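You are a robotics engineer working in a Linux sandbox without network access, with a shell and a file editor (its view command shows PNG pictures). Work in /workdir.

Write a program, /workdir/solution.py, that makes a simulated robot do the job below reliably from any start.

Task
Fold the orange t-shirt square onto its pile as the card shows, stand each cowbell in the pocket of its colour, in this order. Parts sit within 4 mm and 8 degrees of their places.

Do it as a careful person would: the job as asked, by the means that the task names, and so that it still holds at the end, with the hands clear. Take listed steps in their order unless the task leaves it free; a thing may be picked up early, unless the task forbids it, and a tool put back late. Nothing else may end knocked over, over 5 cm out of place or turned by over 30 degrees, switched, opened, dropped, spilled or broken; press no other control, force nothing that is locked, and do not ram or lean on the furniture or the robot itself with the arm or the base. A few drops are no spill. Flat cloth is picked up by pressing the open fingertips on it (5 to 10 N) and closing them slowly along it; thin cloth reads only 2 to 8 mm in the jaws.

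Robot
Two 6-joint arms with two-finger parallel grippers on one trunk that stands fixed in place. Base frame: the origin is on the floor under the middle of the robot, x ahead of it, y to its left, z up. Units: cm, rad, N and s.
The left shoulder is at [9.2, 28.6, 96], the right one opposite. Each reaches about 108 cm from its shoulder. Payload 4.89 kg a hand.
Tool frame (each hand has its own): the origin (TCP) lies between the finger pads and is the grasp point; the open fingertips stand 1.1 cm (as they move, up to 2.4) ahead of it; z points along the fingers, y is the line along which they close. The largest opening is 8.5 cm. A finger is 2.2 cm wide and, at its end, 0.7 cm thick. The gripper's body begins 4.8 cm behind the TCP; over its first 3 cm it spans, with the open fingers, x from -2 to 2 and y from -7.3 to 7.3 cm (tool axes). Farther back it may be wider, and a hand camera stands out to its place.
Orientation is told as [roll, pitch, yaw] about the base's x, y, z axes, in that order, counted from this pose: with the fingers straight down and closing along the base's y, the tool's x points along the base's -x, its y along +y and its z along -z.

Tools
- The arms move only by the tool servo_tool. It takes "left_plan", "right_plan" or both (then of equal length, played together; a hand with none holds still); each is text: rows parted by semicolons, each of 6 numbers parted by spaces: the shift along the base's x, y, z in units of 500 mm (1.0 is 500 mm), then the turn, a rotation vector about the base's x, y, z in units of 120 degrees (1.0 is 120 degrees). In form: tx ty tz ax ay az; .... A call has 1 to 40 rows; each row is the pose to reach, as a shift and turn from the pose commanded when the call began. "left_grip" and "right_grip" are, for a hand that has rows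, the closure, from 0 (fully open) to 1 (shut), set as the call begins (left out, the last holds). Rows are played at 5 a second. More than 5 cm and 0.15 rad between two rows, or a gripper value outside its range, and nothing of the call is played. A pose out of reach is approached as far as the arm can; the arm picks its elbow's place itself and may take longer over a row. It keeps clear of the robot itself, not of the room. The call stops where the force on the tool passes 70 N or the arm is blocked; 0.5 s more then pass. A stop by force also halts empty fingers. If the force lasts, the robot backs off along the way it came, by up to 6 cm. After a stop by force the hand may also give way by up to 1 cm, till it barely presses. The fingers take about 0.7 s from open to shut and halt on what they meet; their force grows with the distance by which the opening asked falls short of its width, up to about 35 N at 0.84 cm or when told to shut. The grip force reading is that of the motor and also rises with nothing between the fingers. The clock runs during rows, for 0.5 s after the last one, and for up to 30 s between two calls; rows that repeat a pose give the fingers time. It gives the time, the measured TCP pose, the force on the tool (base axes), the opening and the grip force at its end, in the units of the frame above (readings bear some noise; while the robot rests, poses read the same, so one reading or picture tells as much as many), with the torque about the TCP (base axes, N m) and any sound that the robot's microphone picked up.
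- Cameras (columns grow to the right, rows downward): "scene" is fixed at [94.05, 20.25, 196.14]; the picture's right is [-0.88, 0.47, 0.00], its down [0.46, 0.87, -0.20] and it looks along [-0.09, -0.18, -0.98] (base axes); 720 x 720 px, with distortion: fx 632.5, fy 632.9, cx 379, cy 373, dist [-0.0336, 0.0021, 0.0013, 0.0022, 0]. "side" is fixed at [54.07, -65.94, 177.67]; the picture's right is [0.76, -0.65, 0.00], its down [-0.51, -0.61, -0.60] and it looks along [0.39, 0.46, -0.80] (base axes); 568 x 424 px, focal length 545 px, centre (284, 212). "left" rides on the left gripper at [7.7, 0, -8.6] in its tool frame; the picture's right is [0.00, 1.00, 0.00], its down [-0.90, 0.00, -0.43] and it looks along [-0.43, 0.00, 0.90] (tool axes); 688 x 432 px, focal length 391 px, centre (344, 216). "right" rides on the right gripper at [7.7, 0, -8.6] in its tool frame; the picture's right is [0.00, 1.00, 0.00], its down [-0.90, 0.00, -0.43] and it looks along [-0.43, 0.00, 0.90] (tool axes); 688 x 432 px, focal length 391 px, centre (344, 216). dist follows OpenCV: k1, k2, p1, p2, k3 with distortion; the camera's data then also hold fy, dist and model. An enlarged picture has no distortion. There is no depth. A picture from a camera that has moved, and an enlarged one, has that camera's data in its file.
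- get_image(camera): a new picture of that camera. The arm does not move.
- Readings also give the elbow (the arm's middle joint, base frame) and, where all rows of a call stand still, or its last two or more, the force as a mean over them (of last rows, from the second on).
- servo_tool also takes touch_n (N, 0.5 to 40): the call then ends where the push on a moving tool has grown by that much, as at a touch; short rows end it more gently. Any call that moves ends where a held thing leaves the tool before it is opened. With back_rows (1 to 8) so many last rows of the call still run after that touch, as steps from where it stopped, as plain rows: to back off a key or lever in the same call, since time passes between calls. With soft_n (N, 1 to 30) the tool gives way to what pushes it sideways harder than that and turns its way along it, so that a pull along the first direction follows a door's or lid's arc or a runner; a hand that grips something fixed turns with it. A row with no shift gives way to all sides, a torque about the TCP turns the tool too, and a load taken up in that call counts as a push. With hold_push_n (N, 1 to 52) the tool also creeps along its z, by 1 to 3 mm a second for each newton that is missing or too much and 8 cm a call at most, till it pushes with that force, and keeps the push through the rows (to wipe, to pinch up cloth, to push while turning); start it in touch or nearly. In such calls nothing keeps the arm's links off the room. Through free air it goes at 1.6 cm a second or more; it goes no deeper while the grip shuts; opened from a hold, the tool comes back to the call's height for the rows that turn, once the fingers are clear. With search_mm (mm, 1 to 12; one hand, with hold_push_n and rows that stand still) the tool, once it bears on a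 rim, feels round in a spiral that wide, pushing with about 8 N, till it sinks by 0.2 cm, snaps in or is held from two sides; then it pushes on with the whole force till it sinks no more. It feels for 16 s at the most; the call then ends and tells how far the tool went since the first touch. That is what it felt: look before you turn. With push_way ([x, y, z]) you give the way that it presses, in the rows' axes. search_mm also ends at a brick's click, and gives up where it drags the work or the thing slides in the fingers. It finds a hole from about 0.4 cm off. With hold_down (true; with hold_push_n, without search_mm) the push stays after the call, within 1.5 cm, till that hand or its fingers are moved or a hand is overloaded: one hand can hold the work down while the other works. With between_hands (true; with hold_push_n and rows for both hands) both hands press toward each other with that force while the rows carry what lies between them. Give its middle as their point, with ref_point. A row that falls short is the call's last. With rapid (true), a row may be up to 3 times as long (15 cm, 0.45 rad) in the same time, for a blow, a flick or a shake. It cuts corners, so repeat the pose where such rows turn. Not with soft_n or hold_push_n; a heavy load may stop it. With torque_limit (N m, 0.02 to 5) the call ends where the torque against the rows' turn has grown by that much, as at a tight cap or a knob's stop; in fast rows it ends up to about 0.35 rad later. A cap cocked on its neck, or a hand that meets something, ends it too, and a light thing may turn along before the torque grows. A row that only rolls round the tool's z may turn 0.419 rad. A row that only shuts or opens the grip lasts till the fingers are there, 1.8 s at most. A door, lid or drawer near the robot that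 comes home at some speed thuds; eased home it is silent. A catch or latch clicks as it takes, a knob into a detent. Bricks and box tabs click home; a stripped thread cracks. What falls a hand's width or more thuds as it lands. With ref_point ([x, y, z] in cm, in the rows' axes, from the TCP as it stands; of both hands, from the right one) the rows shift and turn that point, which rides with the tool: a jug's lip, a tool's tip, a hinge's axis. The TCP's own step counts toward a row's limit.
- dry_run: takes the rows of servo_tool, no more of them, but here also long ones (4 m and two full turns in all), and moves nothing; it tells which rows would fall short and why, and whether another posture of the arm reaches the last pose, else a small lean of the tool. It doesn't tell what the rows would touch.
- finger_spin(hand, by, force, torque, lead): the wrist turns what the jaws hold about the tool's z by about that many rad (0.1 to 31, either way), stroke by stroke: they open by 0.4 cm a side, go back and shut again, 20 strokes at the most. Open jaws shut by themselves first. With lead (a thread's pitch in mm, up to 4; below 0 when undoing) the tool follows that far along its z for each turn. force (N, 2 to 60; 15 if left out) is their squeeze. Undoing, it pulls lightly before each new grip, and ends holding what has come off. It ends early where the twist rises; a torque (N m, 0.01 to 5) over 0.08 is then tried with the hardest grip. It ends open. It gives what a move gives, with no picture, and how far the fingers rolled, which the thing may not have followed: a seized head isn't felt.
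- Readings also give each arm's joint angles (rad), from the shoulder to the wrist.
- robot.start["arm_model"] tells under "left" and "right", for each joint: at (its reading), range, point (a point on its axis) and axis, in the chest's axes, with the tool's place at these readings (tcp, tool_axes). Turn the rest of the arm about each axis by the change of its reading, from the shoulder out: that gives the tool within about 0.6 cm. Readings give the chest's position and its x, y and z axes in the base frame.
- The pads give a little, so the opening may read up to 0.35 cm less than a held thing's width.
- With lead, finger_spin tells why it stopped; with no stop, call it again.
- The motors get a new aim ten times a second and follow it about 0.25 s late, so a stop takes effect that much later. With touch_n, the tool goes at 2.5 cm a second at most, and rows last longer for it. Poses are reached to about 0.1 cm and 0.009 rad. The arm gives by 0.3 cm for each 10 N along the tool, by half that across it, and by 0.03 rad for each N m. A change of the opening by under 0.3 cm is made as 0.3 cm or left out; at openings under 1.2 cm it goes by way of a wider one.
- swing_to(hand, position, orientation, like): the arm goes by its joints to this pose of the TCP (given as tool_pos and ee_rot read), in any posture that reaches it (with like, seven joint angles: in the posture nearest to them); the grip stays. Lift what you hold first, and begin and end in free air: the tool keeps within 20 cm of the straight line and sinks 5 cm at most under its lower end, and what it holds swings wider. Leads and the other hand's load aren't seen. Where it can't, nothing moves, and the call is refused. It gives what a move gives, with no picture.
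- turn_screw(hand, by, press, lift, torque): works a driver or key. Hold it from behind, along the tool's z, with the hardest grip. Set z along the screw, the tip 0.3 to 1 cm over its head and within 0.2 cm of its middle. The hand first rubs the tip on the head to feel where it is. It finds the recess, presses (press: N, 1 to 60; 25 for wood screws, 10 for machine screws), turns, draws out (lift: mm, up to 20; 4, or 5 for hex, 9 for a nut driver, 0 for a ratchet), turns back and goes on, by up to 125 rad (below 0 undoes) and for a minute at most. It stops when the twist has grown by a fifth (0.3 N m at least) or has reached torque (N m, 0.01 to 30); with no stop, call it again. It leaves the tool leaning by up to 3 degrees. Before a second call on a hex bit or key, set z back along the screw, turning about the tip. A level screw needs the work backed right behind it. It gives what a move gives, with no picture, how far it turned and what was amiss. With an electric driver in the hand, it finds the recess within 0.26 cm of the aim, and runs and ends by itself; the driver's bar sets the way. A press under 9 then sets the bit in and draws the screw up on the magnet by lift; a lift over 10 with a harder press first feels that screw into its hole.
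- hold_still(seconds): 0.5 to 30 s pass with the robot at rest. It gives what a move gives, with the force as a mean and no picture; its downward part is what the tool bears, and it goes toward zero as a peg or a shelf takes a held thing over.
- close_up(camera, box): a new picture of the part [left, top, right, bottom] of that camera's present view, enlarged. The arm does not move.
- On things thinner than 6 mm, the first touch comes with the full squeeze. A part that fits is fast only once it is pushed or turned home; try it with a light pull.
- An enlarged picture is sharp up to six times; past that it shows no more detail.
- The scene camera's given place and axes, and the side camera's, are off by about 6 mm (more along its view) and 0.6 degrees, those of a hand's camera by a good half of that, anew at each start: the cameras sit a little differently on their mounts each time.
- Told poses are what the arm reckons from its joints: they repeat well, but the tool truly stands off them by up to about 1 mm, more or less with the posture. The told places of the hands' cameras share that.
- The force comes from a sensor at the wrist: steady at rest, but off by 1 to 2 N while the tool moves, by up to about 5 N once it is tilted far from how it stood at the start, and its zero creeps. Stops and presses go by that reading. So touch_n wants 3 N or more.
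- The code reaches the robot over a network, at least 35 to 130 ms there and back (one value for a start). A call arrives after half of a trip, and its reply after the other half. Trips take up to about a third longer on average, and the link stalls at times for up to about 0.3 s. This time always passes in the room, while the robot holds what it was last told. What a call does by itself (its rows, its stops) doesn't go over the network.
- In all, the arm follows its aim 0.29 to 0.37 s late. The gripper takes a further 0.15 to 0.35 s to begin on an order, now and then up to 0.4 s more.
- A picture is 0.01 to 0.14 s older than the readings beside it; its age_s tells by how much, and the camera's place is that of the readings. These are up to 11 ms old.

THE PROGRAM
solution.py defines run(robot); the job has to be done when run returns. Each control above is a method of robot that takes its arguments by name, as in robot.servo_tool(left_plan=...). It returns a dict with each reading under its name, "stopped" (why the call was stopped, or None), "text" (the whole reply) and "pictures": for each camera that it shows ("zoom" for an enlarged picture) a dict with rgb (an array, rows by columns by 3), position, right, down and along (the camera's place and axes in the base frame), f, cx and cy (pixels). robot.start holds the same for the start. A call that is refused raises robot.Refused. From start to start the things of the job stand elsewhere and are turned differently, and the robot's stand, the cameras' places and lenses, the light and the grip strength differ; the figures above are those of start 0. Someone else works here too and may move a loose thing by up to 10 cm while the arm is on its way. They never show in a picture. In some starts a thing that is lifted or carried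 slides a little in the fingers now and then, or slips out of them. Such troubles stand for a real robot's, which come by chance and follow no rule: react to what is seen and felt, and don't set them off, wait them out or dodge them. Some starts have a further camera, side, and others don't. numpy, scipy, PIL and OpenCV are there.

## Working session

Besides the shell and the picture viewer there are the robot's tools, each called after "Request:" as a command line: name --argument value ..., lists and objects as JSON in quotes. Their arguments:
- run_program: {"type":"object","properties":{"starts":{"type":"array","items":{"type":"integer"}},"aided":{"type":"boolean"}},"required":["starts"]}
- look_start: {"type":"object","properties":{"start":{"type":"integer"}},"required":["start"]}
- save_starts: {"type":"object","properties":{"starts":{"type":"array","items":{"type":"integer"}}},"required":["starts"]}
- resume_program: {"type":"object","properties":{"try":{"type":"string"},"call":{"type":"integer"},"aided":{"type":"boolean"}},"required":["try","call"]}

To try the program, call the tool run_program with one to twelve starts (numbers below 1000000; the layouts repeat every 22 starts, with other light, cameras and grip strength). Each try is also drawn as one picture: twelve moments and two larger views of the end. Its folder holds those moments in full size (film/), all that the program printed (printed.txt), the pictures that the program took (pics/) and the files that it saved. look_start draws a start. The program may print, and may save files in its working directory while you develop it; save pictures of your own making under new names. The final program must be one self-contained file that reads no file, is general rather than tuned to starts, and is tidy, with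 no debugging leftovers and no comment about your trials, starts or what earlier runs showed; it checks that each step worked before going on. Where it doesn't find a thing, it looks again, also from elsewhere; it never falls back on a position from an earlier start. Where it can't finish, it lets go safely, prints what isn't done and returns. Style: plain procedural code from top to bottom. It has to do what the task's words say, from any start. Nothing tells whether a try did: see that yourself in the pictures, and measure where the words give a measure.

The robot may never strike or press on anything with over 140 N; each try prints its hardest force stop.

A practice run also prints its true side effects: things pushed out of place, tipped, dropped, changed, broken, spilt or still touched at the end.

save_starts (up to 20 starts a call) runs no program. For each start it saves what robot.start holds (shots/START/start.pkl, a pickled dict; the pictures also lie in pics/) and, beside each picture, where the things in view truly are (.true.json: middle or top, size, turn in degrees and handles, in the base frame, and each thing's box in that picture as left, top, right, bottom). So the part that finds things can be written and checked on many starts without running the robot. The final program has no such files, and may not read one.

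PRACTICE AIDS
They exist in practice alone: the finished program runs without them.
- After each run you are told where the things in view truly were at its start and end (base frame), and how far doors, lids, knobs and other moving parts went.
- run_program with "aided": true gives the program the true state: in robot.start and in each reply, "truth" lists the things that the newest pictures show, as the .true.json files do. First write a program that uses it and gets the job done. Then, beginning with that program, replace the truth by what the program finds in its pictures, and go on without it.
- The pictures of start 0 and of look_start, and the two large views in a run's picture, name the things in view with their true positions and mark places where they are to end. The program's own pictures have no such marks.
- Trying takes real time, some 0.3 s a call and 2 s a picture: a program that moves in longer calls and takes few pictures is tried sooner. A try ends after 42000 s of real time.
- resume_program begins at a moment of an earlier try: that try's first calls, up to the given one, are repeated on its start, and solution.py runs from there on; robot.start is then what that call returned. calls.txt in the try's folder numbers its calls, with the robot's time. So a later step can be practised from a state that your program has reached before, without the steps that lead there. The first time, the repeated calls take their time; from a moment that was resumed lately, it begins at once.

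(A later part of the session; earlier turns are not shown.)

View /workdir/tmp/a.jpg

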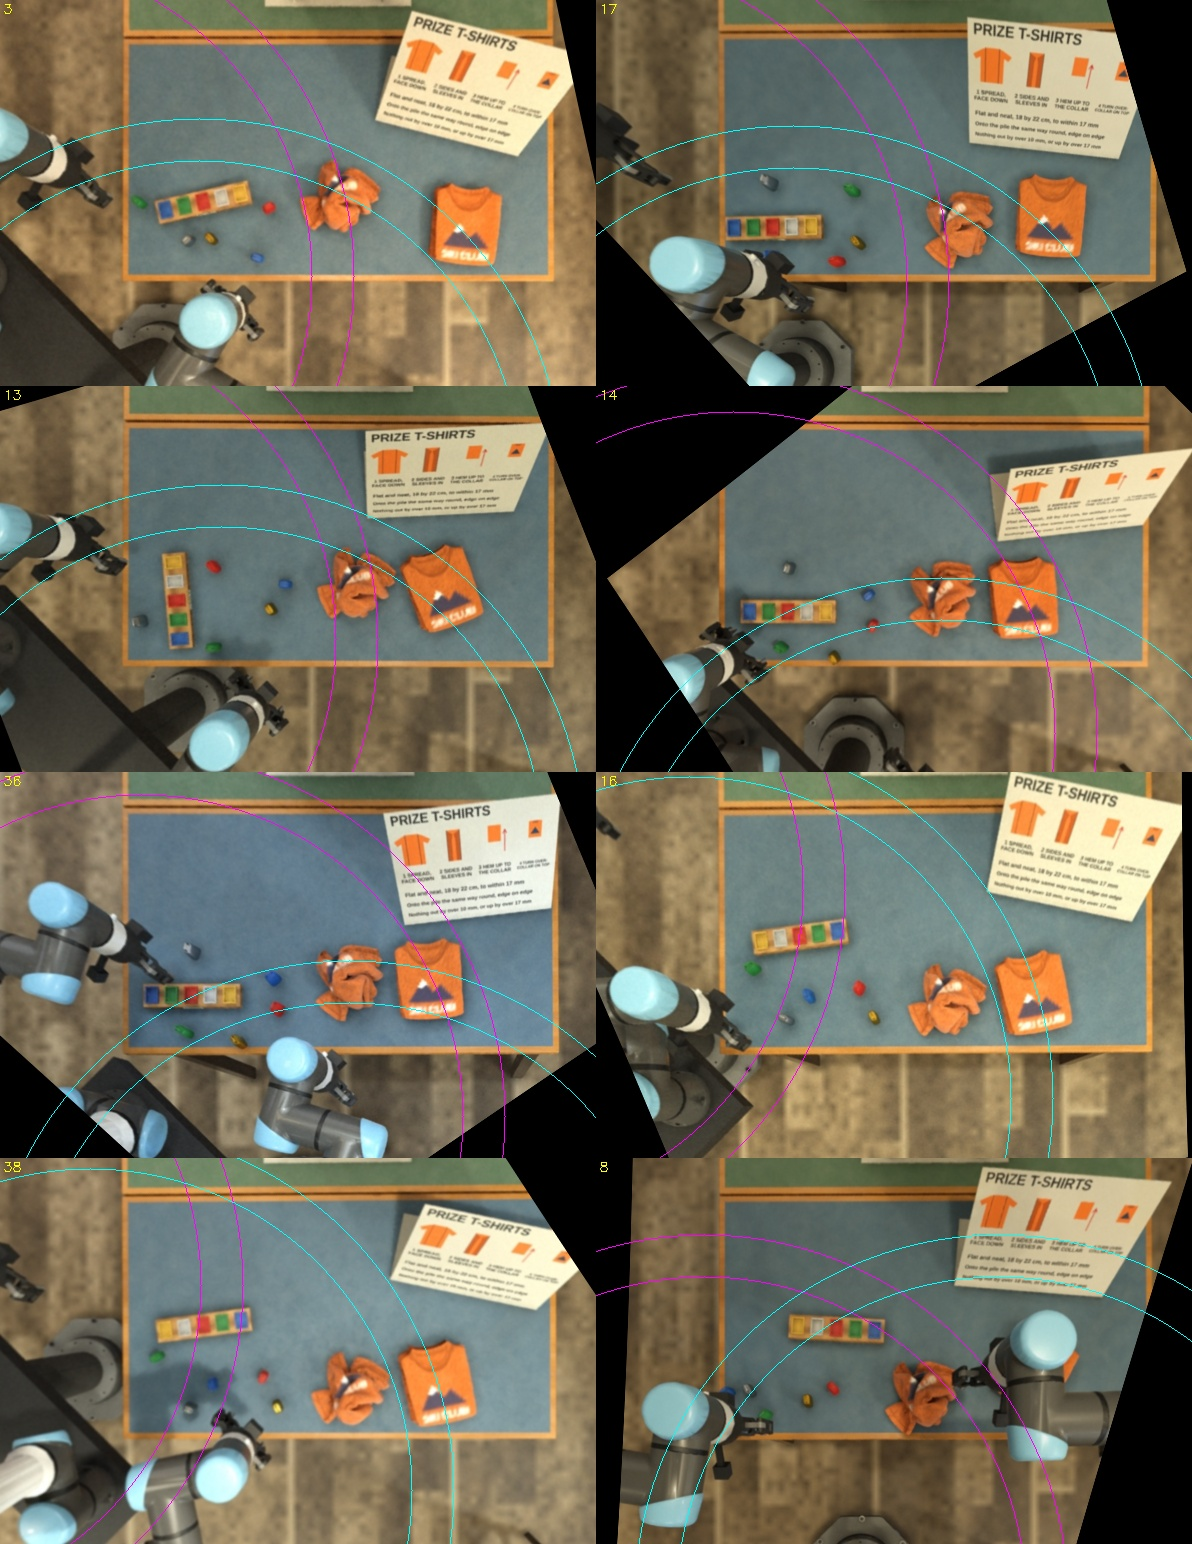

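```bash
cd /workdir && ls && ls src && wc -l src/* && cat build.sh && cat src/a_base.py
```

```text
__pycache__
aud.sh
build.sh
dev_util.py
dl.py
exp
lg.py
mock.py
mock2.py
mont.py
old
par.sh
pics
py.sh
rows.py
runs
shots
solution.py
src
start0
tmp
a_base.py
b_see.py
c_find.py
d_things.py
e_shirt.py
f_run.py
x_bells.py
x_full.py
x_log.py
x_survey.py
z_dev.py
  312 src/a_base.py
  220 src/b_see.py
  285 src/c_find.py
  365 src/d_things.py
  425 src/e_shirt.py
   48 src/f_run.py
   12 src/x_bells.py
   14 src/x_full.py
   40 src/x_log.py
   41 src/x_survey.py
   63 src/z_dev.py
 1825 total
#!/bin/bash
cd /workdir; CORE="src/a_base.py src/b_see.py src/c_find.py src/d_things.py src/e_shirt.py src/f_run.py"
if [ "$1" = final ]; then cat $CORE > solution.py; else cat $CORE src/z_dev.py src/x_log.py src/$1.py > solution.py; fi
python3 -m py_compile solution.py && wc -l solution.py
"""Folds the orange t-shirt onto its pile, then stands each cowbell in its pocket.

All places are in the table's frame, in cm: the origin is the front left corner of
the top, x runs away from the robot, y to the left (so the table lies at y < 0) and
z up. Angles are in degrees. A pose is a pair of TCP position and rotation matrix.
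"""
import itertools

import cv2
import numpy as np
from scipy.spatial.transform import Rotation

HANDS = ("left", "right")
SIDE = {"left": 1.0, "right": -1.0}
UP = np.array([0.0, 0.0, 1.0])
FINGERS_DOWN = np.diag([-1.0, 1.0, -1.0])
CAMERA_MOUNT = np.array([7.7, 0.0, -8.6])
OPEN = 8.5
TRAVEL_HEIGHT = 17.0
# Balls that cover the gripper's body, its fingers and the camera: x, y, z in the tool's frame, and radius.
GRIPPER_BALLS = np.array([(0, 4.7, -5.5, 2.6), (0, -4.7, -5.5, 2.6), (0, 3, 0, 1.8), (0, -3, 0, 1.8), (7.7, 0, -9.5, 2.8)])

TABLE_TOP = 74.0
TABLE_DEPTH, TABLE_WIDTH, TABLE_RIM = 68.0, 123.0, 1.8
BOARD_HALF = np.array([3.32, 13.5])
POCKET_PITCH, POCKET_FLOOR, POCKET_RIM = 5.4, 1.8, 2.4
FOLDED = np.array([22.0, 18.0])
PILE_HEIGHT = 4.1
COLOURS = ("gold", "silver", "red", "green", "blue")

# Colours as (log red/green, log blue/green), counted from those of the table top.
CHROMA = {"gold": (0.45, -1.25), "silver": (0.20, -0.15), "red": (1.40, -0.27), "green": (-0.55, -0.70),
          "blue": (-0.38, 0.48), "cloth": (0.82, -0.70), "wood": (0.52, -0.58)}

# What the program knows: the robot, its last reply, the table's frame, the commanded
# poses, each camera's corrections and the places of the things.
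state = {}


class Trouble(Exception):
    """A step has failed in a way that the program cannot mend."""


# ---------------------------------------------------------------- geometry

def heading(angle):
    return np.array([np.cos(np.radians(angle)), np.sin(np.radians(angle))])


def bearing(vector):
    return np.degrees(np.arctan2(vector[1], vector[0]))


def wrap(angle, period=360.0):
    return (angle + period / 2) % period - period / 2


def unit(vector):
    return vector / max(np.linalg.norm(vector), 1e-9)


def about_z(angle):
    cos, sin = heading(angle)
    return np.array([[cos, -sin, 0.0], [sin, cos, 0.0], [0.0, 0.0, 1.0]])


def leaning(angle, toward):
    """The rotation that swings fingers pointing down by this angle toward a bearing."""
    axis = np.array([*heading(toward - 90), 0.0])
    return Rotation.from_rotvec(axis * np.radians(angle)).as_matrix()


def grip_turn(yaw, lean=0.0):
    """Fingers closing across the bearing yaw and leaning toward it, so both tips stay level."""
    return leaning(lean, yaw) @ about_z(yaw) @ FINGERS_DOWN


def tips_ahead(width):
    """How far the fingertips stand ahead of the TCP at this opening."""
    return np.sqrt(32.5 - (width / 2 - 0.6) ** 2) - 3.27


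def tips_at(place, height, turn, width=0.0):
    """The pose that has the fingertips at this place and height."""
    return np.array([place[0], place[1], height]) - turn[:, 2] * tips_ahead(width), turn


def tips_of(pose, width=0.0):
    return pose[0] + pose[1][:, 2] * tips_ahead(width)


def shifted(pose, shift):
    return pose[0] + shift, pose[1]


def carried(pose, start, end):
    """Where a pose gets to when it rides along from the pose start to the pose end."""
    turn = end[1] @ start[1].T
    return end[0] + turn @ (pose[0] - start[0]), turn @ pose[1]


def lean_of(turn):
    return np.degrees(np.arccos(np.clip(-turn[2, 2], -1, 1)))


def angle_between(pose, other):
    return np.degrees(Rotation.from_matrix(pose[1] @ other[1].T).magnitude())


def pieces(corners, closed=False, length=0.3):
    """A line through these corners, cut into short pieces."""
    corners = np.array([*corners, *corners[:closed]], float)
    run = np.concatenate([[0], np.cumsum(np.linalg.norm(np.diff(corners, axis=0), axis=1))])
    marks = np.linspace(0, run[-1], int(run[-1] / length) + 2)
    points = np.stack([np.interp(marks, run, corners[:, i]) for i in range(3)], 1)
    return np.stack([points[:-1], points[1:]], 1)


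def to_segment(points, start, end):
    """Distance of each point from a line segment."""
    along = end - start
    share = np.clip((points - start) @ along / max(along @ along, 1e-9), 0, 1)
    return np.linalg.norm(points - start - share[..., None] * along, axis=-1)


def to_rectangle(points, middle, yaw, half):
    """Distance of each point from a rectangle; negative inside."""
    local = np.abs((points - middle) @ np.stack([heading(yaw), heading(yaw + 90)], 1)) - half
    return np.linalg.norm(np.maximum(local, 0), axis=-1) + np.minimum(local.max(-1), 0)


# ---------------------------------------------------------------- the arms

def posture(hand, pose):
    """The reach to spare (cm), the wrist's roll and the arm's bearing at a pose."""
    position, turn = pose
    wrist = position - 24.2 * turn[:, 2] - state["shoulder"][hand]
    arm = bearing(wrist) + SIDE[hand] * np.degrees(np.arcsin(min(1, 13.4 / np.hypot(*wrist[:2]))))
    link = unit(np.cross(turn[:, 2], [*heading(arm + 90), 0]))
    joint = wrist - 10 * link
    spare = 81.65 - np.hypot(joint[:2] @ heading(arm), joint[2])
    return spare, bearing([-turn[:, 0] @ link, -turn[:, 1] @ link]), arm


def reaches(hand, pose, margin=1.0):
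    spare, roll, _ = posture(hand, pose)
    return spare > margin and abs(roll) < 168


def within_reach(hand, pose):
    """The pose, leaned outward about the fingertips as far as the arm's length demands."""
    tips = tips_of(pose)
    outward = bearing(tips - state["shoulder"][hand])
    for lean in range(0, 60, 2):
        leaned = tips_at(tips, tips[2], leaning(lean, outward) @ pose[1])
        if posture(hand, leaned)[0] > 0.8:
            break
    return leaned


def extra_lean(hand, pose):
    return angle_between(pose, within_reach(hand, pose))


def arm_balls(hand, pose):
    """Balls that cover an arm from the elbow to the fingertips."""
    position, turn = pose
    shoulder, left = state["shoulder"][hand], np.array([*heading(posture(hand, pose)[2] + 90), 0])
    wrist = position - 24.2 * turn[:, 2]
    joint = wrist - 10 * unit(np.cross(turn[:, 2], left))
    chord = joint + 12.7 * SIDE[hand] * left - shoulder
    elbow = shoulder + chord / 2 + unit(np.cross(chord, left)) * np.sqrt(max(0, 40.85 ** 2 - chord @ chord / 4))
    links = pieces([elbow, shoulder + chord, joint, wrist, position - 8 * turn[:, 2]], length=2.0)[:, 1]
    return np.vstack([[(*elbow - inward * SIDE[hand] * left, 6.0) for inward in (0, 7, 14)], np.insert(links, 3, 4.5, 1),
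                      np.column_stack([position + GRIPPER_BALLS[:, :3] @ turn.T, GRIPPER_BALLS[:, 3]])])


def arms_apart(poses):
    """The gap between the two arms when the hands have these poses."""
    left, right = (arm_balls(hand, poses[hand]) for hand in HANDS)
    return (np.linalg.norm(left[:, None, :3] - right[:, :3], axis=-1) - left[:, 3:] - right[:, 3]).min()


def least_gap(stations):
    return min(arms_apart({hand: within_reach(hand, station[hand]) for hand in HANDS}) for station in stations)


def unrolled(hand, pose):
    """A pose as position, lean vector and a yaw that is continuous over the wrist's range."""
    lean, toward = lean_of(pose[1]), bearing(pose[1][:, 2])
    yaw = bearing((leaning(lean, toward).T @ pose[1] @ FINGERS_DOWN)[:, 0])
    _, roll, arm = posture(hand, pose)
    return np.array([*pose[0], *(lean * heading(toward)), arm + roll + wrap(yaw - arm - roll)])


def rolled(numbers):
    lean = numbers[3:5]
    return numbers[:3], leaning(np.linalg.norm(lean), bearing(lean)) @ about_z(numbers[5]) @ FINGERS_DOWN


def measured(hand):
    reply = state["reply"]
    turn = Rotation.from_euler("xyz", reply[hand + "_ee_rot"]).as_matrix() @ FINGERS_DOWN
    return state["axes"].T @ (reply[hand + "_tool_pos"] - state["origin"]), state["axes"].T @ turn


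def opening(hand):
    return state["reply"][hand + "_gripper_width"]


def push_up(hand):
    return state["reply"][hand + "_contact_force"][2]


def play(rows, widths=None, **options):
    """Plays poses row by row, for one hand or both. Tells whether they ran to their end."""
    for hand, width in (widths or {}).items():
        options[hand + "_grip"] = float(np.clip(1 - width / OPEN, 0, 1))
    for first in range(0, len(next(iter(rows.values()))), 40):
        for hand, poses in rows.items():
            position, turn = state["aim"][hand]
            options[hand + "_plan"] = "; ".join(
                " ".join("%.5f" % value for value in (
                    *state["axes"] @ (p - position) / 50,
                    *state["axes"] @ Rotation.from_matrix(r @ turn.T).as_rotvec() / np.radians(120)))
                for p, r in poses[first:first + 40])
            state["aim"][hand] = poses[first:first + 40][-1]
        reply = state["reply"] = state["robot"].servo_tool(**options)
        astray = any(np.linalg.norm(measured(hand)[0] - state["aim"][hand][0]) > 1.5 for hand in rows)
        if reply["stopped"] or astray or "hold_push_n" in options:
            state["aim"].update({hand: measured(hand) for hand in rows})
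            if reply["stopped"] or (astray and "hold_push_n" not in options):
                return False
    return True


def rows_through(stations, step):
    """Rows from the commanded poses through stations; each station holds a pose for each moving hand."""
    rows = {hand: [] for hand in stations[0]}
    here = {hand: unrolled(hand, state["aim"][hand]) for hand in rows}
    for station in stations:
        there = {hand: unrolled(hand, within_reach(hand, station[hand])) for hand in rows}
        gaps = [there[hand] - here[hand] for hand in rows]
        count = int(np.ceil(max(0.5, *(np.linalg.norm(gap[:3]) / step for gap in gaps),
                                *((np.linalg.norm(gap[3:5]) + abs(gap[5])) / 8.3 for gap in gaps))))
        for hand, gap in zip(rows, gaps):
            rows[hand] += [rolled(here[hand] + gap * (k + 1) / count) for k in range(count)]
        here = there
    return rows


def move_through(stations, widths=None, step=4.5, hold=0, **options):
    """Takes one hand or both through stations, and holds the last one for so many rows."""
    return play({hand: poses + poses[-1:] * hold for hand, poses in rows_through(stations, step).items()}, widths, **options)


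def move(hand, poses, **options):
    return move_through([{hand: pose} for pose in poses], **options)


def set_fingers(widths, rows=2):
    return play({hand: [state["aim"][hand]] * rows for hand in widths}, widths)


def raised(pose):
    return shifted(pose, UP * max(0.0, TRAVEL_HEIGHT - tips_of(pose)[2]))


def backed(pose, distance):
    return shifted(pose, -pose[1][:, 2] * distance)


def resting(hand):
    """A pose in front of the hand's own shoulder, clear of the other arm."""
    forward = bearing(state["axes"][0])
    return tips_at(state["shoulder"][hand][:2] + 44 * heading(forward + 12 * SIDE[hand]), 27, grip_turn(forward))


def nearer_hand(place):
    return min(HANDS, key=lambda hand: np.linalg.norm(place - state["shoulder"][hand][:2]) - 6 * SIDE[hand])


def safe_route(start, end):
    """The stations between two pairs of poses that keep the arms apart: none, by turns, or drawn back toward rest."""
    def drawn_back(poses):
        return {hand: shifted(pose, 16 * unit(resting(hand)[0] - pose[0])) for hand, pose in poses.items()}

    def gap(route):
        rows = rows_through([start, *route, end], 3.0)
        return min(arms_apart(dict(zip(rows, pair))) for pair in zip(*rows.values()))

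    rest = {hand: resting(hand) for hand in HANDS}
    routes = ([], [drawn_back(start)], [drawn_back(end)], *([dict(start, **{hand: end[hand]})] for hand in HANDS),
              [drawn_back(start), drawn_back(end)], *([dict(start, **{hand: rest[hand]}), dict(end, **{hand: rest[hand]})] for hand in HANDS), [rest])
    enough = min(5.0, arms_apart(state["aim"]) - 0.5, arms_apart(end) - 0.5)
    for route in routes:
        if gap(route) > enough:
            return route
    return max(routes, key=gap)


def travel(goals, widths=None, hold=1):
    """Takes empty hands to poses: up, across above all things, and down. A hand with no goal goes to rest."""
    goals = {hand: goals.get(hand, resting(hand)) for hand in HANDS}
    end = {hand: within_reach(hand, raised(pose)) for hand, pose in goals.items()}
    for detour in ([], [{hand: resting(hand) for hand in HANDS}]):
        start = {hand: raised(pose) for hand, pose in state["aim"].items()}
        if widths and min(tips_of(pose)[2] for pose in state["aim"].values()) < 7:
            move_through([start])
        if move_through([start, *(detour or safe_route(start, end)), end, goals], widths, hold=hold):
            return
    raise Trouble("an arm cannot get to where it is needed")
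```

```bash
cd /workdir && cat src/b_see.py src/c_find.py
```

```text
# ---------------------------------------------------------------- pictures

def in_table_frame(picture, camera):
    """A picture's data in the table's frame. A hand's camera is placed by what it saw of its fingers."""
    shot = dict(picture, camera=camera, position=state["axes"].T @ (picture["position"] - state["origin"]))
    for name in ("right", "down", "along"):
        shot[name] = state["axes"].T @ picture[name]
    if camera in state["mount"]:
        position, turn = measured(camera)
        shot["position"] = position + turn @ state["mount"][camera]
    return shot


def take(camera):
    """A new picture from a hand. Its first ones also calibrate that camera."""
    picture = state["robot"].get_image(camera=camera)["pictures"][camera]
    if camera not in state["mount"] and opening(camera) > OPEN - 0.2:
        note_mount(camera, picture)
    if camera not in state["tint"]:
        note_tint(in_table_frame(picture, camera), (30, -60), (28, 58))
    return in_table_frame(picture, camera)


def pixels(shot, points):
    """Where points fall in a picture, as column and row."""
    ray = points - shot["position"]
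    depth = np.maximum(ray @ shot["along"], 1e-3)
    x, y = np.clip(ray @ shot["right"] / depth, -3, 3), np.clip(ray @ shot["down"] / depth, -3, 3)
    if shot.get("dist") is not None:
        k1, k2, p1, p2, k3 = shot["dist"]
        r2 = x * x + y * y
        gain = 1 + k1 * r2 + k2 * r2 ** 2 + k3 * r2 ** 3
        x, y = x * gain + 2 * p1 * x * y + p2 * (r2 + 2 * x * x), y * gain + p1 * (r2 + 2 * y * y) + 2 * p2 * x * y
    return np.stack([shot["f"] * x + shot["cx"] - 0.5, shot.get("fy", shot["f"]) * y + shot["cy"] - 0.5], -1)


def plan_view(shot, middle, half, height=0.0, scale=6):
    """A picture redrawn as a map of the plane at this height; x runs down the rows, y along the columns."""
    half = np.broadcast_to(half, 2)
    axes = [middle[i] - half[i] + np.arange(int(2 * half[i] * scale) + 1) / scale for i in (0, 1)]
    places = np.stack(np.meshgrid(*axes, indexing="ij"), -1)
    where = pixels(shot, np.dstack([places, np.full(places.shape[:2], height)])).astype(np.float32)
    clear = np.ones(shot["rgb"].shape[:2], np.uint8)
    if shot["camera"] in HANDS:
        for side in (-1, 1):
            fingers = np.array([(0.28, 0.25), (0.32, 0.13), (0.44, 0.13), (0.72, 0.38), (1.0, 0.44), (1.0, 0.6), (0.42, 0.6)])
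            cv2.fillPoly(clear, [(fingers * (side, 1) * shot["f"] + (shot["cx"], shot["cy"])).astype(np.int32)], 0)
    rgb = cv2.remap(cv2.GaussianBlur(shot["rgb"], (0, 0), 0.8), where, None, cv2.INTER_LINEAR)
    logs = np.log(rgb.astype(np.float32) + 3)
    eye = shot["position"]
    return {"rgb": rgb, "places": places, "scale": scale, "light": logs.mean(-1),
            "behind": eye[:2] + (places - eye[:2]) * eye[2] / (eye[2] - height),
            "seen": cv2.remap(clear, where, None, cv2.INTER_NEAREST) > 0,
            "chroma": logs[..., ::2] - logs[..., 1:2] - state["tint"].get(shot["camera"], 0.0)}


def note_tint(shot, middle, half):
    """Takes the table top, the bluest large thing in view, as a camera's colour reference."""
    state["tint"].pop(shot["camera"], None)
    view = plan_view(shot, middle, half, scale=2)
    chroma = view["chroma"][view["seen"] & (view["light"] > np.log(45))]
    if len(chroma) < 100:
        raise Trouble("the table is not in view")
    blueness = 2 * chroma[:, 1] - chroma[:, 0]
    low, high = np.percentile(blueness, [85, 96])
    tint = np.median(chroma[(blueness >= low) & (blueness <= high)], 0)
    state["tint"][shot["camera"]] = np.median(chroma[np.linalg.norm(chroma - tint, axis=1) < 0.15], 0)


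def opened(mask, size):
    disc = cv2.getStructuringElement(cv2.MORPH_ELLIPSE, (int(size) | 1, int(size) | 1))
    return cv2.morphologyEx(mask.astype(np.uint8), cv2.MORPH_OPEN, disc) > 0


def grown(mask, size):
    disc = cv2.getStructuringElement(cv2.MORPH_ELLIPSE, (int(size) | 1, int(size) | 1))
    return cv2.dilate(mask.astype(np.uint8), disc) > 0


def blobs(mask, least):
    """The connected parts of a mask with at least so many pixels, largest first."""
    _, labels, stats, _ = cv2.connectedComponentsWithStats(mask.astype(np.uint8))
    return [labels == i + 1 for i in np.argsort(-stats[1:, 4]) if stats[i + 1, 4] >= least]


def edge_field(shot):
    """For each pixel the edge's strength (0 to 1) and its direction, as a vector at twice the angle."""
    if "edges" not in shot:
        logs = np.log(cv2.GaussianBlur(shot["rgb"].astype(np.float32), (0, 0), 1.1) + 12)
        light = logs.mean(-1, keepdims=True)
        channels = light + 2.0 * (logs - light)
        dx, dy = (cv2.Sobel(channels, -1, *order) / 8 for order in ((1, 0), (0, 1)))
        field = np.dstack([(dy * dy - dx * dx).mean(-1), (-2 * dx * dy).mean(-1)])
        strength = np.linalg.norm(field, axis=-1, keepdims=True) ** 0.5 + 1e-6
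        shot["edges"] = field / strength / (strength + 0.05)
    return shot["edges"]


def edge_match(shot, outline, shifts):
    """How well an outline, under each of the shifts, lies on the picture's edges."""
    ends = pixels(shot, outline)
    run = (ends[:, 1] - ends[:, 0]) @ (1, 1j)
    way = run ** 2 / (np.abs(run) ** 2 + 1e-9)
    weight = np.abs(run) * np.all((ends[:, 0] > 0) & (ends[:, 0] < shot["rgb"].shape[1::-1]), 1)
    weight /= max(weight.sum(), 0.4 * np.abs(run).sum())
    found = cv2.remap(edge_field(shot), pixels(shot, outline.mean(1) + shifts[:, None]).astype(np.float32), None, cv2.INTER_LINEAR)
    return found[..., 0] @ (way.real * weight) + found[..., 1] @ (way.imag * weight)


def grid(span, step, dimensions=2):
    marks = np.arange(-round(span / step), round(span / step) + 1) * step
    return np.stack(np.meshgrid(*[marks] * dimensions, *[[0.0]] * (3 - dimensions)), -1).reshape(-1, 3)


def best_fit(shot, outline_at, place, yaws, span, step):
    """The score, place and yaw at which an outline fits best, searched first widely and then finely."""
    best = (-1.0, place, 0.0)
    for _ in range(3):
        shifts = grid(span, step)
        for yaw in yaws:
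            scores = edge_match(shot, outline_at(place, yaw), shifts)
            if scores.max() > best[0]:
                best = scores.max(), place + shifts[np.argmax(scores), :2], yaw
        score, place, yaw = best
        span, step, yaws = step, step / 2.5, yaw + (yaws[1] - yaws[0]) * np.array([-0.8, -0.4, 0, 0.4, 0.8])
        best = (-1.0, place, yaw)
    return score, place, yaw


def note_mount(hand, picture):
    """Finds where a hand's camera really sits, from the edges of the open fingers in its picture."""
    turn = state["axes"] @ measured(hand)[1]
    shot = dict(picture, position=CAMERA_MOUNT, **{name: turn.T @ picture[name] for name in ("right", "down", "along")})
    lines = ([(1.1, 4.44, 1.0), (1.1, 4.44, -2.65)], [(1.1, 4.96, 1.0), (1.1, 4.96, -2.65), (1.1, 4.44, -2.65)],
             [(1.1, 4.96, 1.1), (1.1, 4.26, 1.1)], [(-1.0, 4.26, 0.6), (-1.0, 4.26, -1.85)],
             [(0.8, 4.26, 1.02), (-0.7, 4.26, 1.02)])
    outline = np.vstack([pieces(np.multiply(line, (1, side, 1))) for line in lines for side in (-1, 1)])
    shift = np.zeros(3)
    for span, step in ((1.2, 0.1), (0.14, 0.02)):
        shifts = shift + grid(span, step, 3)
        scores = edge_match(shot, outline, shifts)
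        shift = shifts[np.argmax(scores)]
    if scores.max() > 0.5:
        state["mount"][hand] = CAMERA_MOUNT - shift


def look_pose(hand, place, distance, slant=15.0, yaw=None):
    """A pose whose camera sees the place from this distance, in the picture's free upper half."""
    if yaw is None:
        yaw = bearing(place - state["shoulder"][hand][:2])
    for slant in np.arange(slant, 60, 3):
        turn = grip_turn(yaw, slant - 17)
        eye = np.array([*(place - distance * np.sin(np.radians(slant)) * heading(yaw)),
                        distance * np.cos(np.radians(slant))])
        pose = eye - turn @ CAMERA_MOUNT, turn
        if posture(hand, pose)[0] > 1.5:
            break
    return pose


def look(place, distance, slant=15.0, yaw=None, hand=None):
    """A picture of a place, by default from the nearer hand; the other hand gets out of the way."""
    place = np.asarray(place, float)
    hand = hand or nearer_hand(place)
    travel({hand: look_pose(hand, place, distance, slant, yaw)}, {hand: OPEN})
    return take(hand)


# ---------------------------------------------------------------- the table

def top_and_rim(view):
    """The table's blue top, and whatever is as warm in colour as its wooden rim."""
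    top = view["seen"] & (np.linalg.norm(view["chroma"], axis=-1) < 0.2) & (view["light"] > np.log(30))
    return opened(top, 1.5 * view["scale"]), view["seen"] & (view["chroma"][..., 0] > 0.3)


def table_edge(view, axis):
    """Where the table's front edge (axis 0) or left end (axis 1) lies, and how many cm of it show."""
    top, rim = top_and_rim(view)
    inward, gap = (1, -1)[axis], round(0.6 * view["scale"])
    counts = (np.roll(top, -inward * gap, axis) & np.roll(rim, inward * gap, axis)).sum(1 - axis)
    counts[:gap + 1] = counts[-gap - 1:] = 0
    best = np.argmax(counts)
    near = slice(max(best - 2 * gap, 0), best + 2 * gap + 1)
    offsets = view["places"].mean(1 - axis)[near, axis]
    return np.average(offsets, weights=counts[near] + 1e-6) - inward * TABLE_RIM, counts[best] / view["scale"]


def set_frame(corner, angle):
    state["origin"], state["axes"] = np.array([*corner, TABLE_TOP]), about_z(angle)
    state["shoulder"] = {hand: state["axes"].T @ ((6.0, 42.0 * SIDE[hand], 96.0) - state["origin"]) for hand in HANDS}
    state["aim"] = {hand: measured(hand) for hand in HANDS}


def shift_frame(shift):
    set_frame((state["origin"] + state["axes"] @ (*shift, 0))[:2], bearing(state["axes"][:, 0]))


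def find_table(picture):
    """Sets the frame roughly, from the scene camera's picture. Tells whether the table's corner was found."""
    set_frame((0.0, 0.0), 0.0)
    shot = in_table_frame(picture, "scene")
    note_tint(shot, (85, -15), (55, 75))
    view = plan_view(shot, (90, -15), (75, 115), scale=3)
    top, rim = top_and_rim(view)
    edges = view["places"][grown(top, 3) & ~top & grown(rim, 5)]

    def sharpness(angle):
        return sum(np.sum(np.histogram(edges @ heading(angle + turn), np.arange(-220, 220, 0.7))[0] ** 2.0)
                   for turn in (0, 90))

    angle = max(np.arange(0, 90, 0.25), key=sharpness)
    spread = view["places"][blobs(top, 1)[0]]
    set_frame((0.0, 0.0), min(angle, angle - 90, key=lambda depth: np.std(spread @ heading(depth))))
    view = plan_view(in_table_frame(picture, "scene"), (45, -10), (75, 110), scale=4)
    (front, front_length), (end, end_length) = table_edge(view, 0), table_edge(view, 1)
    shift_frame((front, end))
    return front_length > 30 and end_length > 11



def on_table(places, margin=0.0):
    middle = np.array([TABLE_DEPTH, -TABLE_WIDTH]) / 2
    return to_rectangle(places, middle, 0.0, np.abs(middle)) < -margin


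def nearest_colour(chroma, names):
    """For each chroma, the index of the name that it resembles most."""
    return np.linalg.norm(chroma[..., None, :] - np.array([CHROMA[name] for name in names]), axis=-1).argmin(-1)


def chroma_inside(shot, corners):
    """The colour of the part of a picture that these points span. Its palest pixels, the glare, don't count."""
    mask = np.zeros(shot["rgb"].shape[:2], np.uint8)
    cv2.fillConvexPoly(mask, cv2.convexHull(pixels(shot, corners).astype(np.int32)), 1)
    if not mask.any():
        return np.zeros(2)
    rgb = shot["rgb"][mask > 0] + 3.0
    chroma = np.log(rgb[:, ::2] / rgb[:, 1:2]) - state["tint"][shot["camera"]]
    return np.median(chroma[np.argsort(-np.linalg.norm(chroma, axis=1))[:len(chroma) // 2 + 1]], 0)


# ---------------------------------------------------------------- finding the board

def box(middle, yaw, half, height):
    corners = np.array([(1, 1), (-1, 1), (-1, -1), (1, -1)]) * half @ about_z(yaw)[:2, :2].T + middle
    return np.column_stack([corners, np.full(4, height)])


def pocket_place(board, index):
    return board[0] + (index - 2) * POCKET_PITCH * heading(board[1] + 90)


def board_outline(place, yaw):
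    lines = [box(place, yaw, BOARD_HALF, POCKET_FLOOR)]
    for index in range(5):
        lines += [box(pocket_place((place, yaw), index), yaw, half, POCKET_RIM) for half in ((2.4, 1.79), (2.0, 1.42))]
    return np.vstack([pieces(line, True, 0.5) for line in lines])


def fit_board(shot, board, span):
    """The board's middle and yaw (across its length) near a guess, or None."""
    score, place, yaw = best_fit(shot, board_outline, board[0], board[1] + np.arange(-3, 4) * 2.0, span, 0.2)
    return (place, yaw) if score > 0.33 else None


def spot_board(shot):
    """Searches a whole picture for the board: a bar of its size that is not coloured like the table."""
    view = plan_view(shot, (30, -45), (40, 55), 2.0, 2)
    odd = (view["seen"] & on_table(view["places"], -1) & (np.linalg.norm(view["chroma"], axis=-1) > 0.22)).astype(np.float32)
    window = grid(16, 0.5)[:, 1::-1].reshape(65, 65, 2)
    best = (0.0,)
    for yaw in range(0, 180, 5):
        gap = to_rectangle(window, np.zeros(2), yaw, BOARD_HALF)
        inside, around = gap < -0.3, (gap > 0.5) & (gap < 2.5)
        scores = cv2.filter2D(odd, -1, (inside / inside.sum() - around / around.sum()).astype(np.float32))
        if scores.max() > best[0]:
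            best = scores.max(), view["places"].reshape(-1, 2)[scores.argmax()], yaw
    return fit_board(shot, best[1:], 2.0) if best[0] > 0.55 else None


def pocket_colours(shot, board):
    """The pockets' colours along the board, or None unless they are the five of the bells."""
    chroma = [chroma_inside(shot, box(pocket_place(board, index), board[1], (1.5, 1.0), 2.1)) for index in range(5)]
    names = [COLOURS[index] for index in nearest_colour(np.array(chroma), COLOURS)]
    return names if len(set(names)) == 5 else None


# ---------------------------------------------------------------- finding the bells

def bell_rings():
    """Points on the bell's mouth, shoulder and crown; x is its long side and z runs up to its loop."""
    angles = np.radians(np.arange(0, 360, 15))
    oval = np.column_stack([np.sign(part) * np.abs(part) ** 0.59 for part in (np.cos(angles), np.sin(angles))] + [np.ones(24)])
    return np.vstack([oval * ring for ring in ((1.81, 1.25, 0.0), (1.42, 0.99, 4.0), (1.24, 0.88, 4.4))])


BELL_BODY = bell_rings()
BELL_LOOP = np.array([(-0.86, 0, 4.5), (-0.86, 0, 5.52), (-0.61, 0, 5.77), (0.61, 0, 5.77), (0.86, 0, 5.52), (0.86, 0, 4.5)])
LYING = Rotation.from_euler("zy", [90, 94], degrees=True).as_matrix()


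def bell_pose(place, yaw, floor=0.0, lying=False):
    """The pose of the middle of the mouth of a bell that stands or lies at this place."""
    turn = about_z(yaw) @ LYING if lying else about_z(yaw)
    return np.array([*(place - 2.95 * turn[:2, 2]), floor + 1.25 * lying]), turn


def bell_place(pose):
    return pose[0][:2] + 2.95 * pose[1][:2, 2]


def stands(pose):
    return pose[1][2, 2] > 0.9


def bell_outline(shot, pose):
    body, loop = (points @ pose[1].T + pose[0] for points in (BELL_BODY, BELL_LOOP))
    hull = cv2.convexHull(pixels(shot, body).astype(np.float32), returnPoints=False)[:, 0]
    wire = pieces(loop)
    across = np.cross(wire[:, 1] - wire[:, 0], wire[:, 0] - shot["position"])
    across = 0.15 * (across / np.linalg.norm(across, axis=1, keepdims=True))[:, None]
    crown = [pieces(body[-24:], True)] if stands(pose) else []
    return np.vstack([pieces(body[hull], True), wire + across, wire - across, *crown])


def bell_colour(shot, pose):
    core = (BELL_BODY * (0.7, 0.7, 0.8) + (0, 0, 0.6)) @ pose[1].T + pose[0]
    names = (*COLOURS, "cloth")
    return names[nearest_colour(chroma_inside(shot, core), names)]


def fit_bell(shot, place, span, floor=0.0, lay=False):
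    """The score and pose of the bell that fits best near a place; in doubt it stands or lies as it did before."""
    fits = []
    for lying in (False, True):
        score, found, yaw = best_fit(shot, lambda at, yaw: bell_outline(shot, bell_pose(at, yaw, floor, lying)),
                                     place, np.arange(0, 180 + 180 * lying, 15.0), span, 0.2)
        fits.append((score * (1.0 if lying == lay else 0.85), bell_pose(found, yaw, floor, lying)))
    return max(fits, key=lambda fit: fit[0])


def spot_bell(shot, colour, middle, half):
    """Searches a part of the table for a bell: tries its outline on each patch that has its colour."""
    view = plan_view(shot, middle, half, 2.2, 4)
    to_board = to_rectangle(view["places"], *state["board"], BOARD_HALF)
    free = ~grown(~view["seen"], 5) & on_table(view["places"], -1) & (to_board > 0.6)
    kinds = nearest_colour(view["chroma"], CHROMA)
    patches = kinds == COLOURS.index(colour)
    if colour == "silver":
        ground = cv2.medianBlur((view["light"] * 40).astype(np.uint8), 31) / 40
        patches &= ~grown(opened(~patches, 3), 5)
        patches &= (np.abs(view["light"] - ground) > 0.25) | (view["chroma"][..., 0] > 0.13)
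    lay = colour in state["bells"] and not stands(state["bells"][colour])
    fits = [fit_bell(shot, view["places"][patch].mean(0), 1.8, lay=lay)
            for patch in blobs(grown(opened(patches & free, 2), 3), 18)[:5]]
    fits = [fit for fit in fits if fit[0] > 0.38 and bell_colour(shot, fit[1]) == colour]
    return max(fits, key=lambda fit: fit[0], default=(0.0, None))


# ---------------------------------------------------------------- finding cloth

def cloth_mask(view):
    """Where a view shows orange cloth, its print included."""
    red, blue, scale = view["chroma"][..., 0], view["chroma"][..., 1], view["scale"]
    inland = on_table(view["behind"], TABLE_RIM + 0.7) & view["seen"]
    warm = (red > 0.42) & (blue < -0.3) & (inland | (red + blue / 3 > 0.4))
    orange = opened(warm & view["seen"] & (nearest_colour(view["chroma"], ("cloth", "gold", "red")) == 0), 0.5 * scale)
    if orange.any():
        pale = (red > 0.25) & (red + blue > 0.04) & (view["light"] > np.median(view["light"][orange]) + 0.3)
        orange |= opened(pale, 0.4 * scale) & grown(orange, 6 * scale)
    gaps = ~grown(~grown(orange, 5 * scale), 5 * scale)
    printed = (np.linalg.norm(view["chroma"], axis=-1) > 0.17) & inland
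    return opened(orange | opened(gaps & printed, 0.5 * scale), 0.5 * scale)


def outline_of(view, mask):
    contour = max(cv2.findContours(mask.astype(np.uint8), cv2.RETR_EXTERNAL, cv2.CHAIN_APPROX_NONE)[0], key=len)[:, 0]
    return view["places"][contour[:, 1], contour[:, 0]]


def rectangle_of(outline, near_yaw=0.0):
    """The smallest rectangle round an outline as middle, yaw and half sizes; of its four yaws, the nearest."""
    yaw = near_yaw + wrap(cv2.minAreaRect(outline.astype(np.float32))[2] - near_yaw, 90)
    local = outline @ about_z(yaw)[:2, :2]
    return about_z(yaw)[:2, :2] @ (local.max(0) + local.min(0)) / 2, yaw, np.ptp(local, axis=0) / 2


def cloth_bodies(shot):
    """The outlines of the bulky pieces of cloth in a picture, largest first."""
    view = plan_view(shot, (21, -75), (24, 48), 3.0, 3)
    mask = cloth_mask(view)
    for hole in blobs(~mask, 1)[1:]:
        mask |= hole
    return [outline_of(view, part) for part in blobs(opened(mask, 9 * 3), 120 * 9)]


def shirt_outline(shot, middle, half, height):
    """The outline of the loose shirt, or None."""
    view = plan_view(shot, middle, half, height, 6)
    places = view["places"]
    apart = (to_rectangle(places, *state["pile"]) > 0.8) & (to_rectangle(places, *state["board"], BOARD_HALF) > 1.0)
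    parts = blobs(opened(cloth_mask(view) & apart, 7), 150 * 36)
    return outline_of(view, parts[0]) if parts else None


def heap_ends(outline):
    """The corner of the sleeve that sticks out beside the heap's deepest notch, and the tip opposite to it."""
    hull = np.sort(cv2.convexHull(outline.astype(np.float32), returnPoints=False)[:, 0])
    bays = [np.take(outline, range(a, b + 1), 0, mode="wrap") for a, b in zip(hull, [*hull[1:], hull[0] + len(outline)])]
    bay = max(bays, key=lambda points: to_segment(points, points[0], points[-1]).sum())
    middle = outline.mean(0)
    sleeve = max(bay[0], bay[-1], key=lambda end: wrap(bearing(end - middle) - bearing(bay.mean(0) - middle)))
    axis = bearing(middle - sleeve)
    return outline[np.argmin(outline @ heading(axis - 15))], outline[np.argmax(outline @ heading(axis + 12))]


def pile_rectangle(shot, middle, height):
    """The pile's top as a rectangle whose yaw points from the print to the collar, or None."""
    view = plan_view(shot, middle, 26, height - 0.8, 5)
    mask = cloth_mask(view)
    for hole in blobs(~mask, 1)[1:]:
        mask |= hole
    parts = [rectangle_of(outline_of(view, part)) for part in blobs(opened(mask, 9 * 5), 250 * 25)]
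    if not parts:
        return None
    middle, yaw, half = min(parts, key=lambda part: np.linalg.norm(part[0] - middle))
    inside = to_rectangle(view["places"], middle, yaw, half) < -1.5
    printed = view["places"][inside & (view["chroma"][..., 0] < 0.4)]
    yaws = yaw + np.array([0, 180]) + 90 * (half[1] > half[0])
    away = middle - printed.mean(0) if len(printed) else heading(0)
    return middle, wrap(max(yaws, key=lambda angle: away @ heading(angle))), np.sort(half)[::-1]


# ---------------------------------------------------------------- surveys

def spot_bell_on_board(shot, colour):
    fits = [fit_bell(shot, pocket_place(state["board"], index), 3.0, POCKET_RIM - 0.3) for index in range(5)]
    fits = [fit for fit in fits if fit[0] > 0.38 and bell_colour(shot, fit[1]) == colour]
    return max(fits, key=lambda fit: fit[0], default=(0.0, None))


def survey(shot=None):
    """Finds the board and every bell that isn't in its pocket, from further viewpoints while one is missing."""
    views = [((16, -24), 54, 0.0), ((42, -24), 50, 0.0), ((18, -56), 50, None), ((10, -12), 36, None),
             ((10, -38), 36, None), ((30, -12), 36, None), ((30, -38), 36, None), ((22, -85), 50, None)]
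    board, bells = None, {}
    for index, (place, distance, yaw) in enumerate(views):
        if index or shot is None:
            shot = look(place, distance, yaw=yaw)
        if board is None:
            board = spot_board(shot)
            if board is None:
                continue
            note_board(shot, board)
            bells = {colour: pocket_pose(colour) for colour in state["seated"]}
        for colour in set(COLOURS) - set(bells):
            pose = spot_bell(shot, colour, place, (30, 40))[1]
            if pose is None and index in (3, 4, 5, 6):
                pose = spot_bell_on_board(shot, colour)[1]
            if pose is not None:
                bells[colour] = pose
        if len(bells) == len(COLOURS):
            break
    if board is None or "pockets" not in state:
        raise Trouble("the board with the pockets cannot be found")
    state["bells"] = bells


def note_board(shot, board):
    """Keeps the board's pose, always counted from the same end, and on first sight its pockets' colours."""
    if "pockets" in state:
        board = board[0], state["board"][1] + wrap(board[1] - state["board"][1], 180)
    elif pocket_colours(shot, board):
        state["pockets"] = pocket_colours(shot, board)
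    state["board"] = board


def pocket_pose(colour):
    return bell_pose(pocket_place(state["board"], state["pockets"].index(colour)), state["board"][1], POCKET_FLOOR)


def survey_cloth():
    """Finds the pile and the loose shirt; the pile is the bigger of the two."""
    for place, distance in (((20, -80), 54), ((18, -70), 60), ((22, -95), 50)):
        bodies = cloth_bodies(look(place, distance, yaw=0.0, hand="right"))
        if len(bodies) >= 2:
            state["pile"], state["heap"] = rectangle_of(bodies[0]), bodies[1]
            return
    raise Trouble("the shirt and its pile cannot be found")


def first_survey():
    """Finds the table, puts the frame on its corner as a hand's camera sees it, and finds the things."""
    if not find_table(state["robot"].start["pictures"]["scene"]):
        travel({})
        if not find_table(state["robot"].get_image(camera="scene")["pictures"]["scene"]):
            raise Trouble("the table cannot be found")
    shot = look((16, -24), 54, yaw=0.0)
    edges = table_edge(plan_view(shot, (0, -25), (7, 22)), 0), table_edge(plan_view(shot, (22, 0), (18, 7)), 1)
    shift = np.array([offset if length > 12 else 0.0 for offset, length in edges])
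    shift_frame(shift)
    survey(dict(shot, position=shot["position"] - (*shift, 0)))
    survey_cloth()
```

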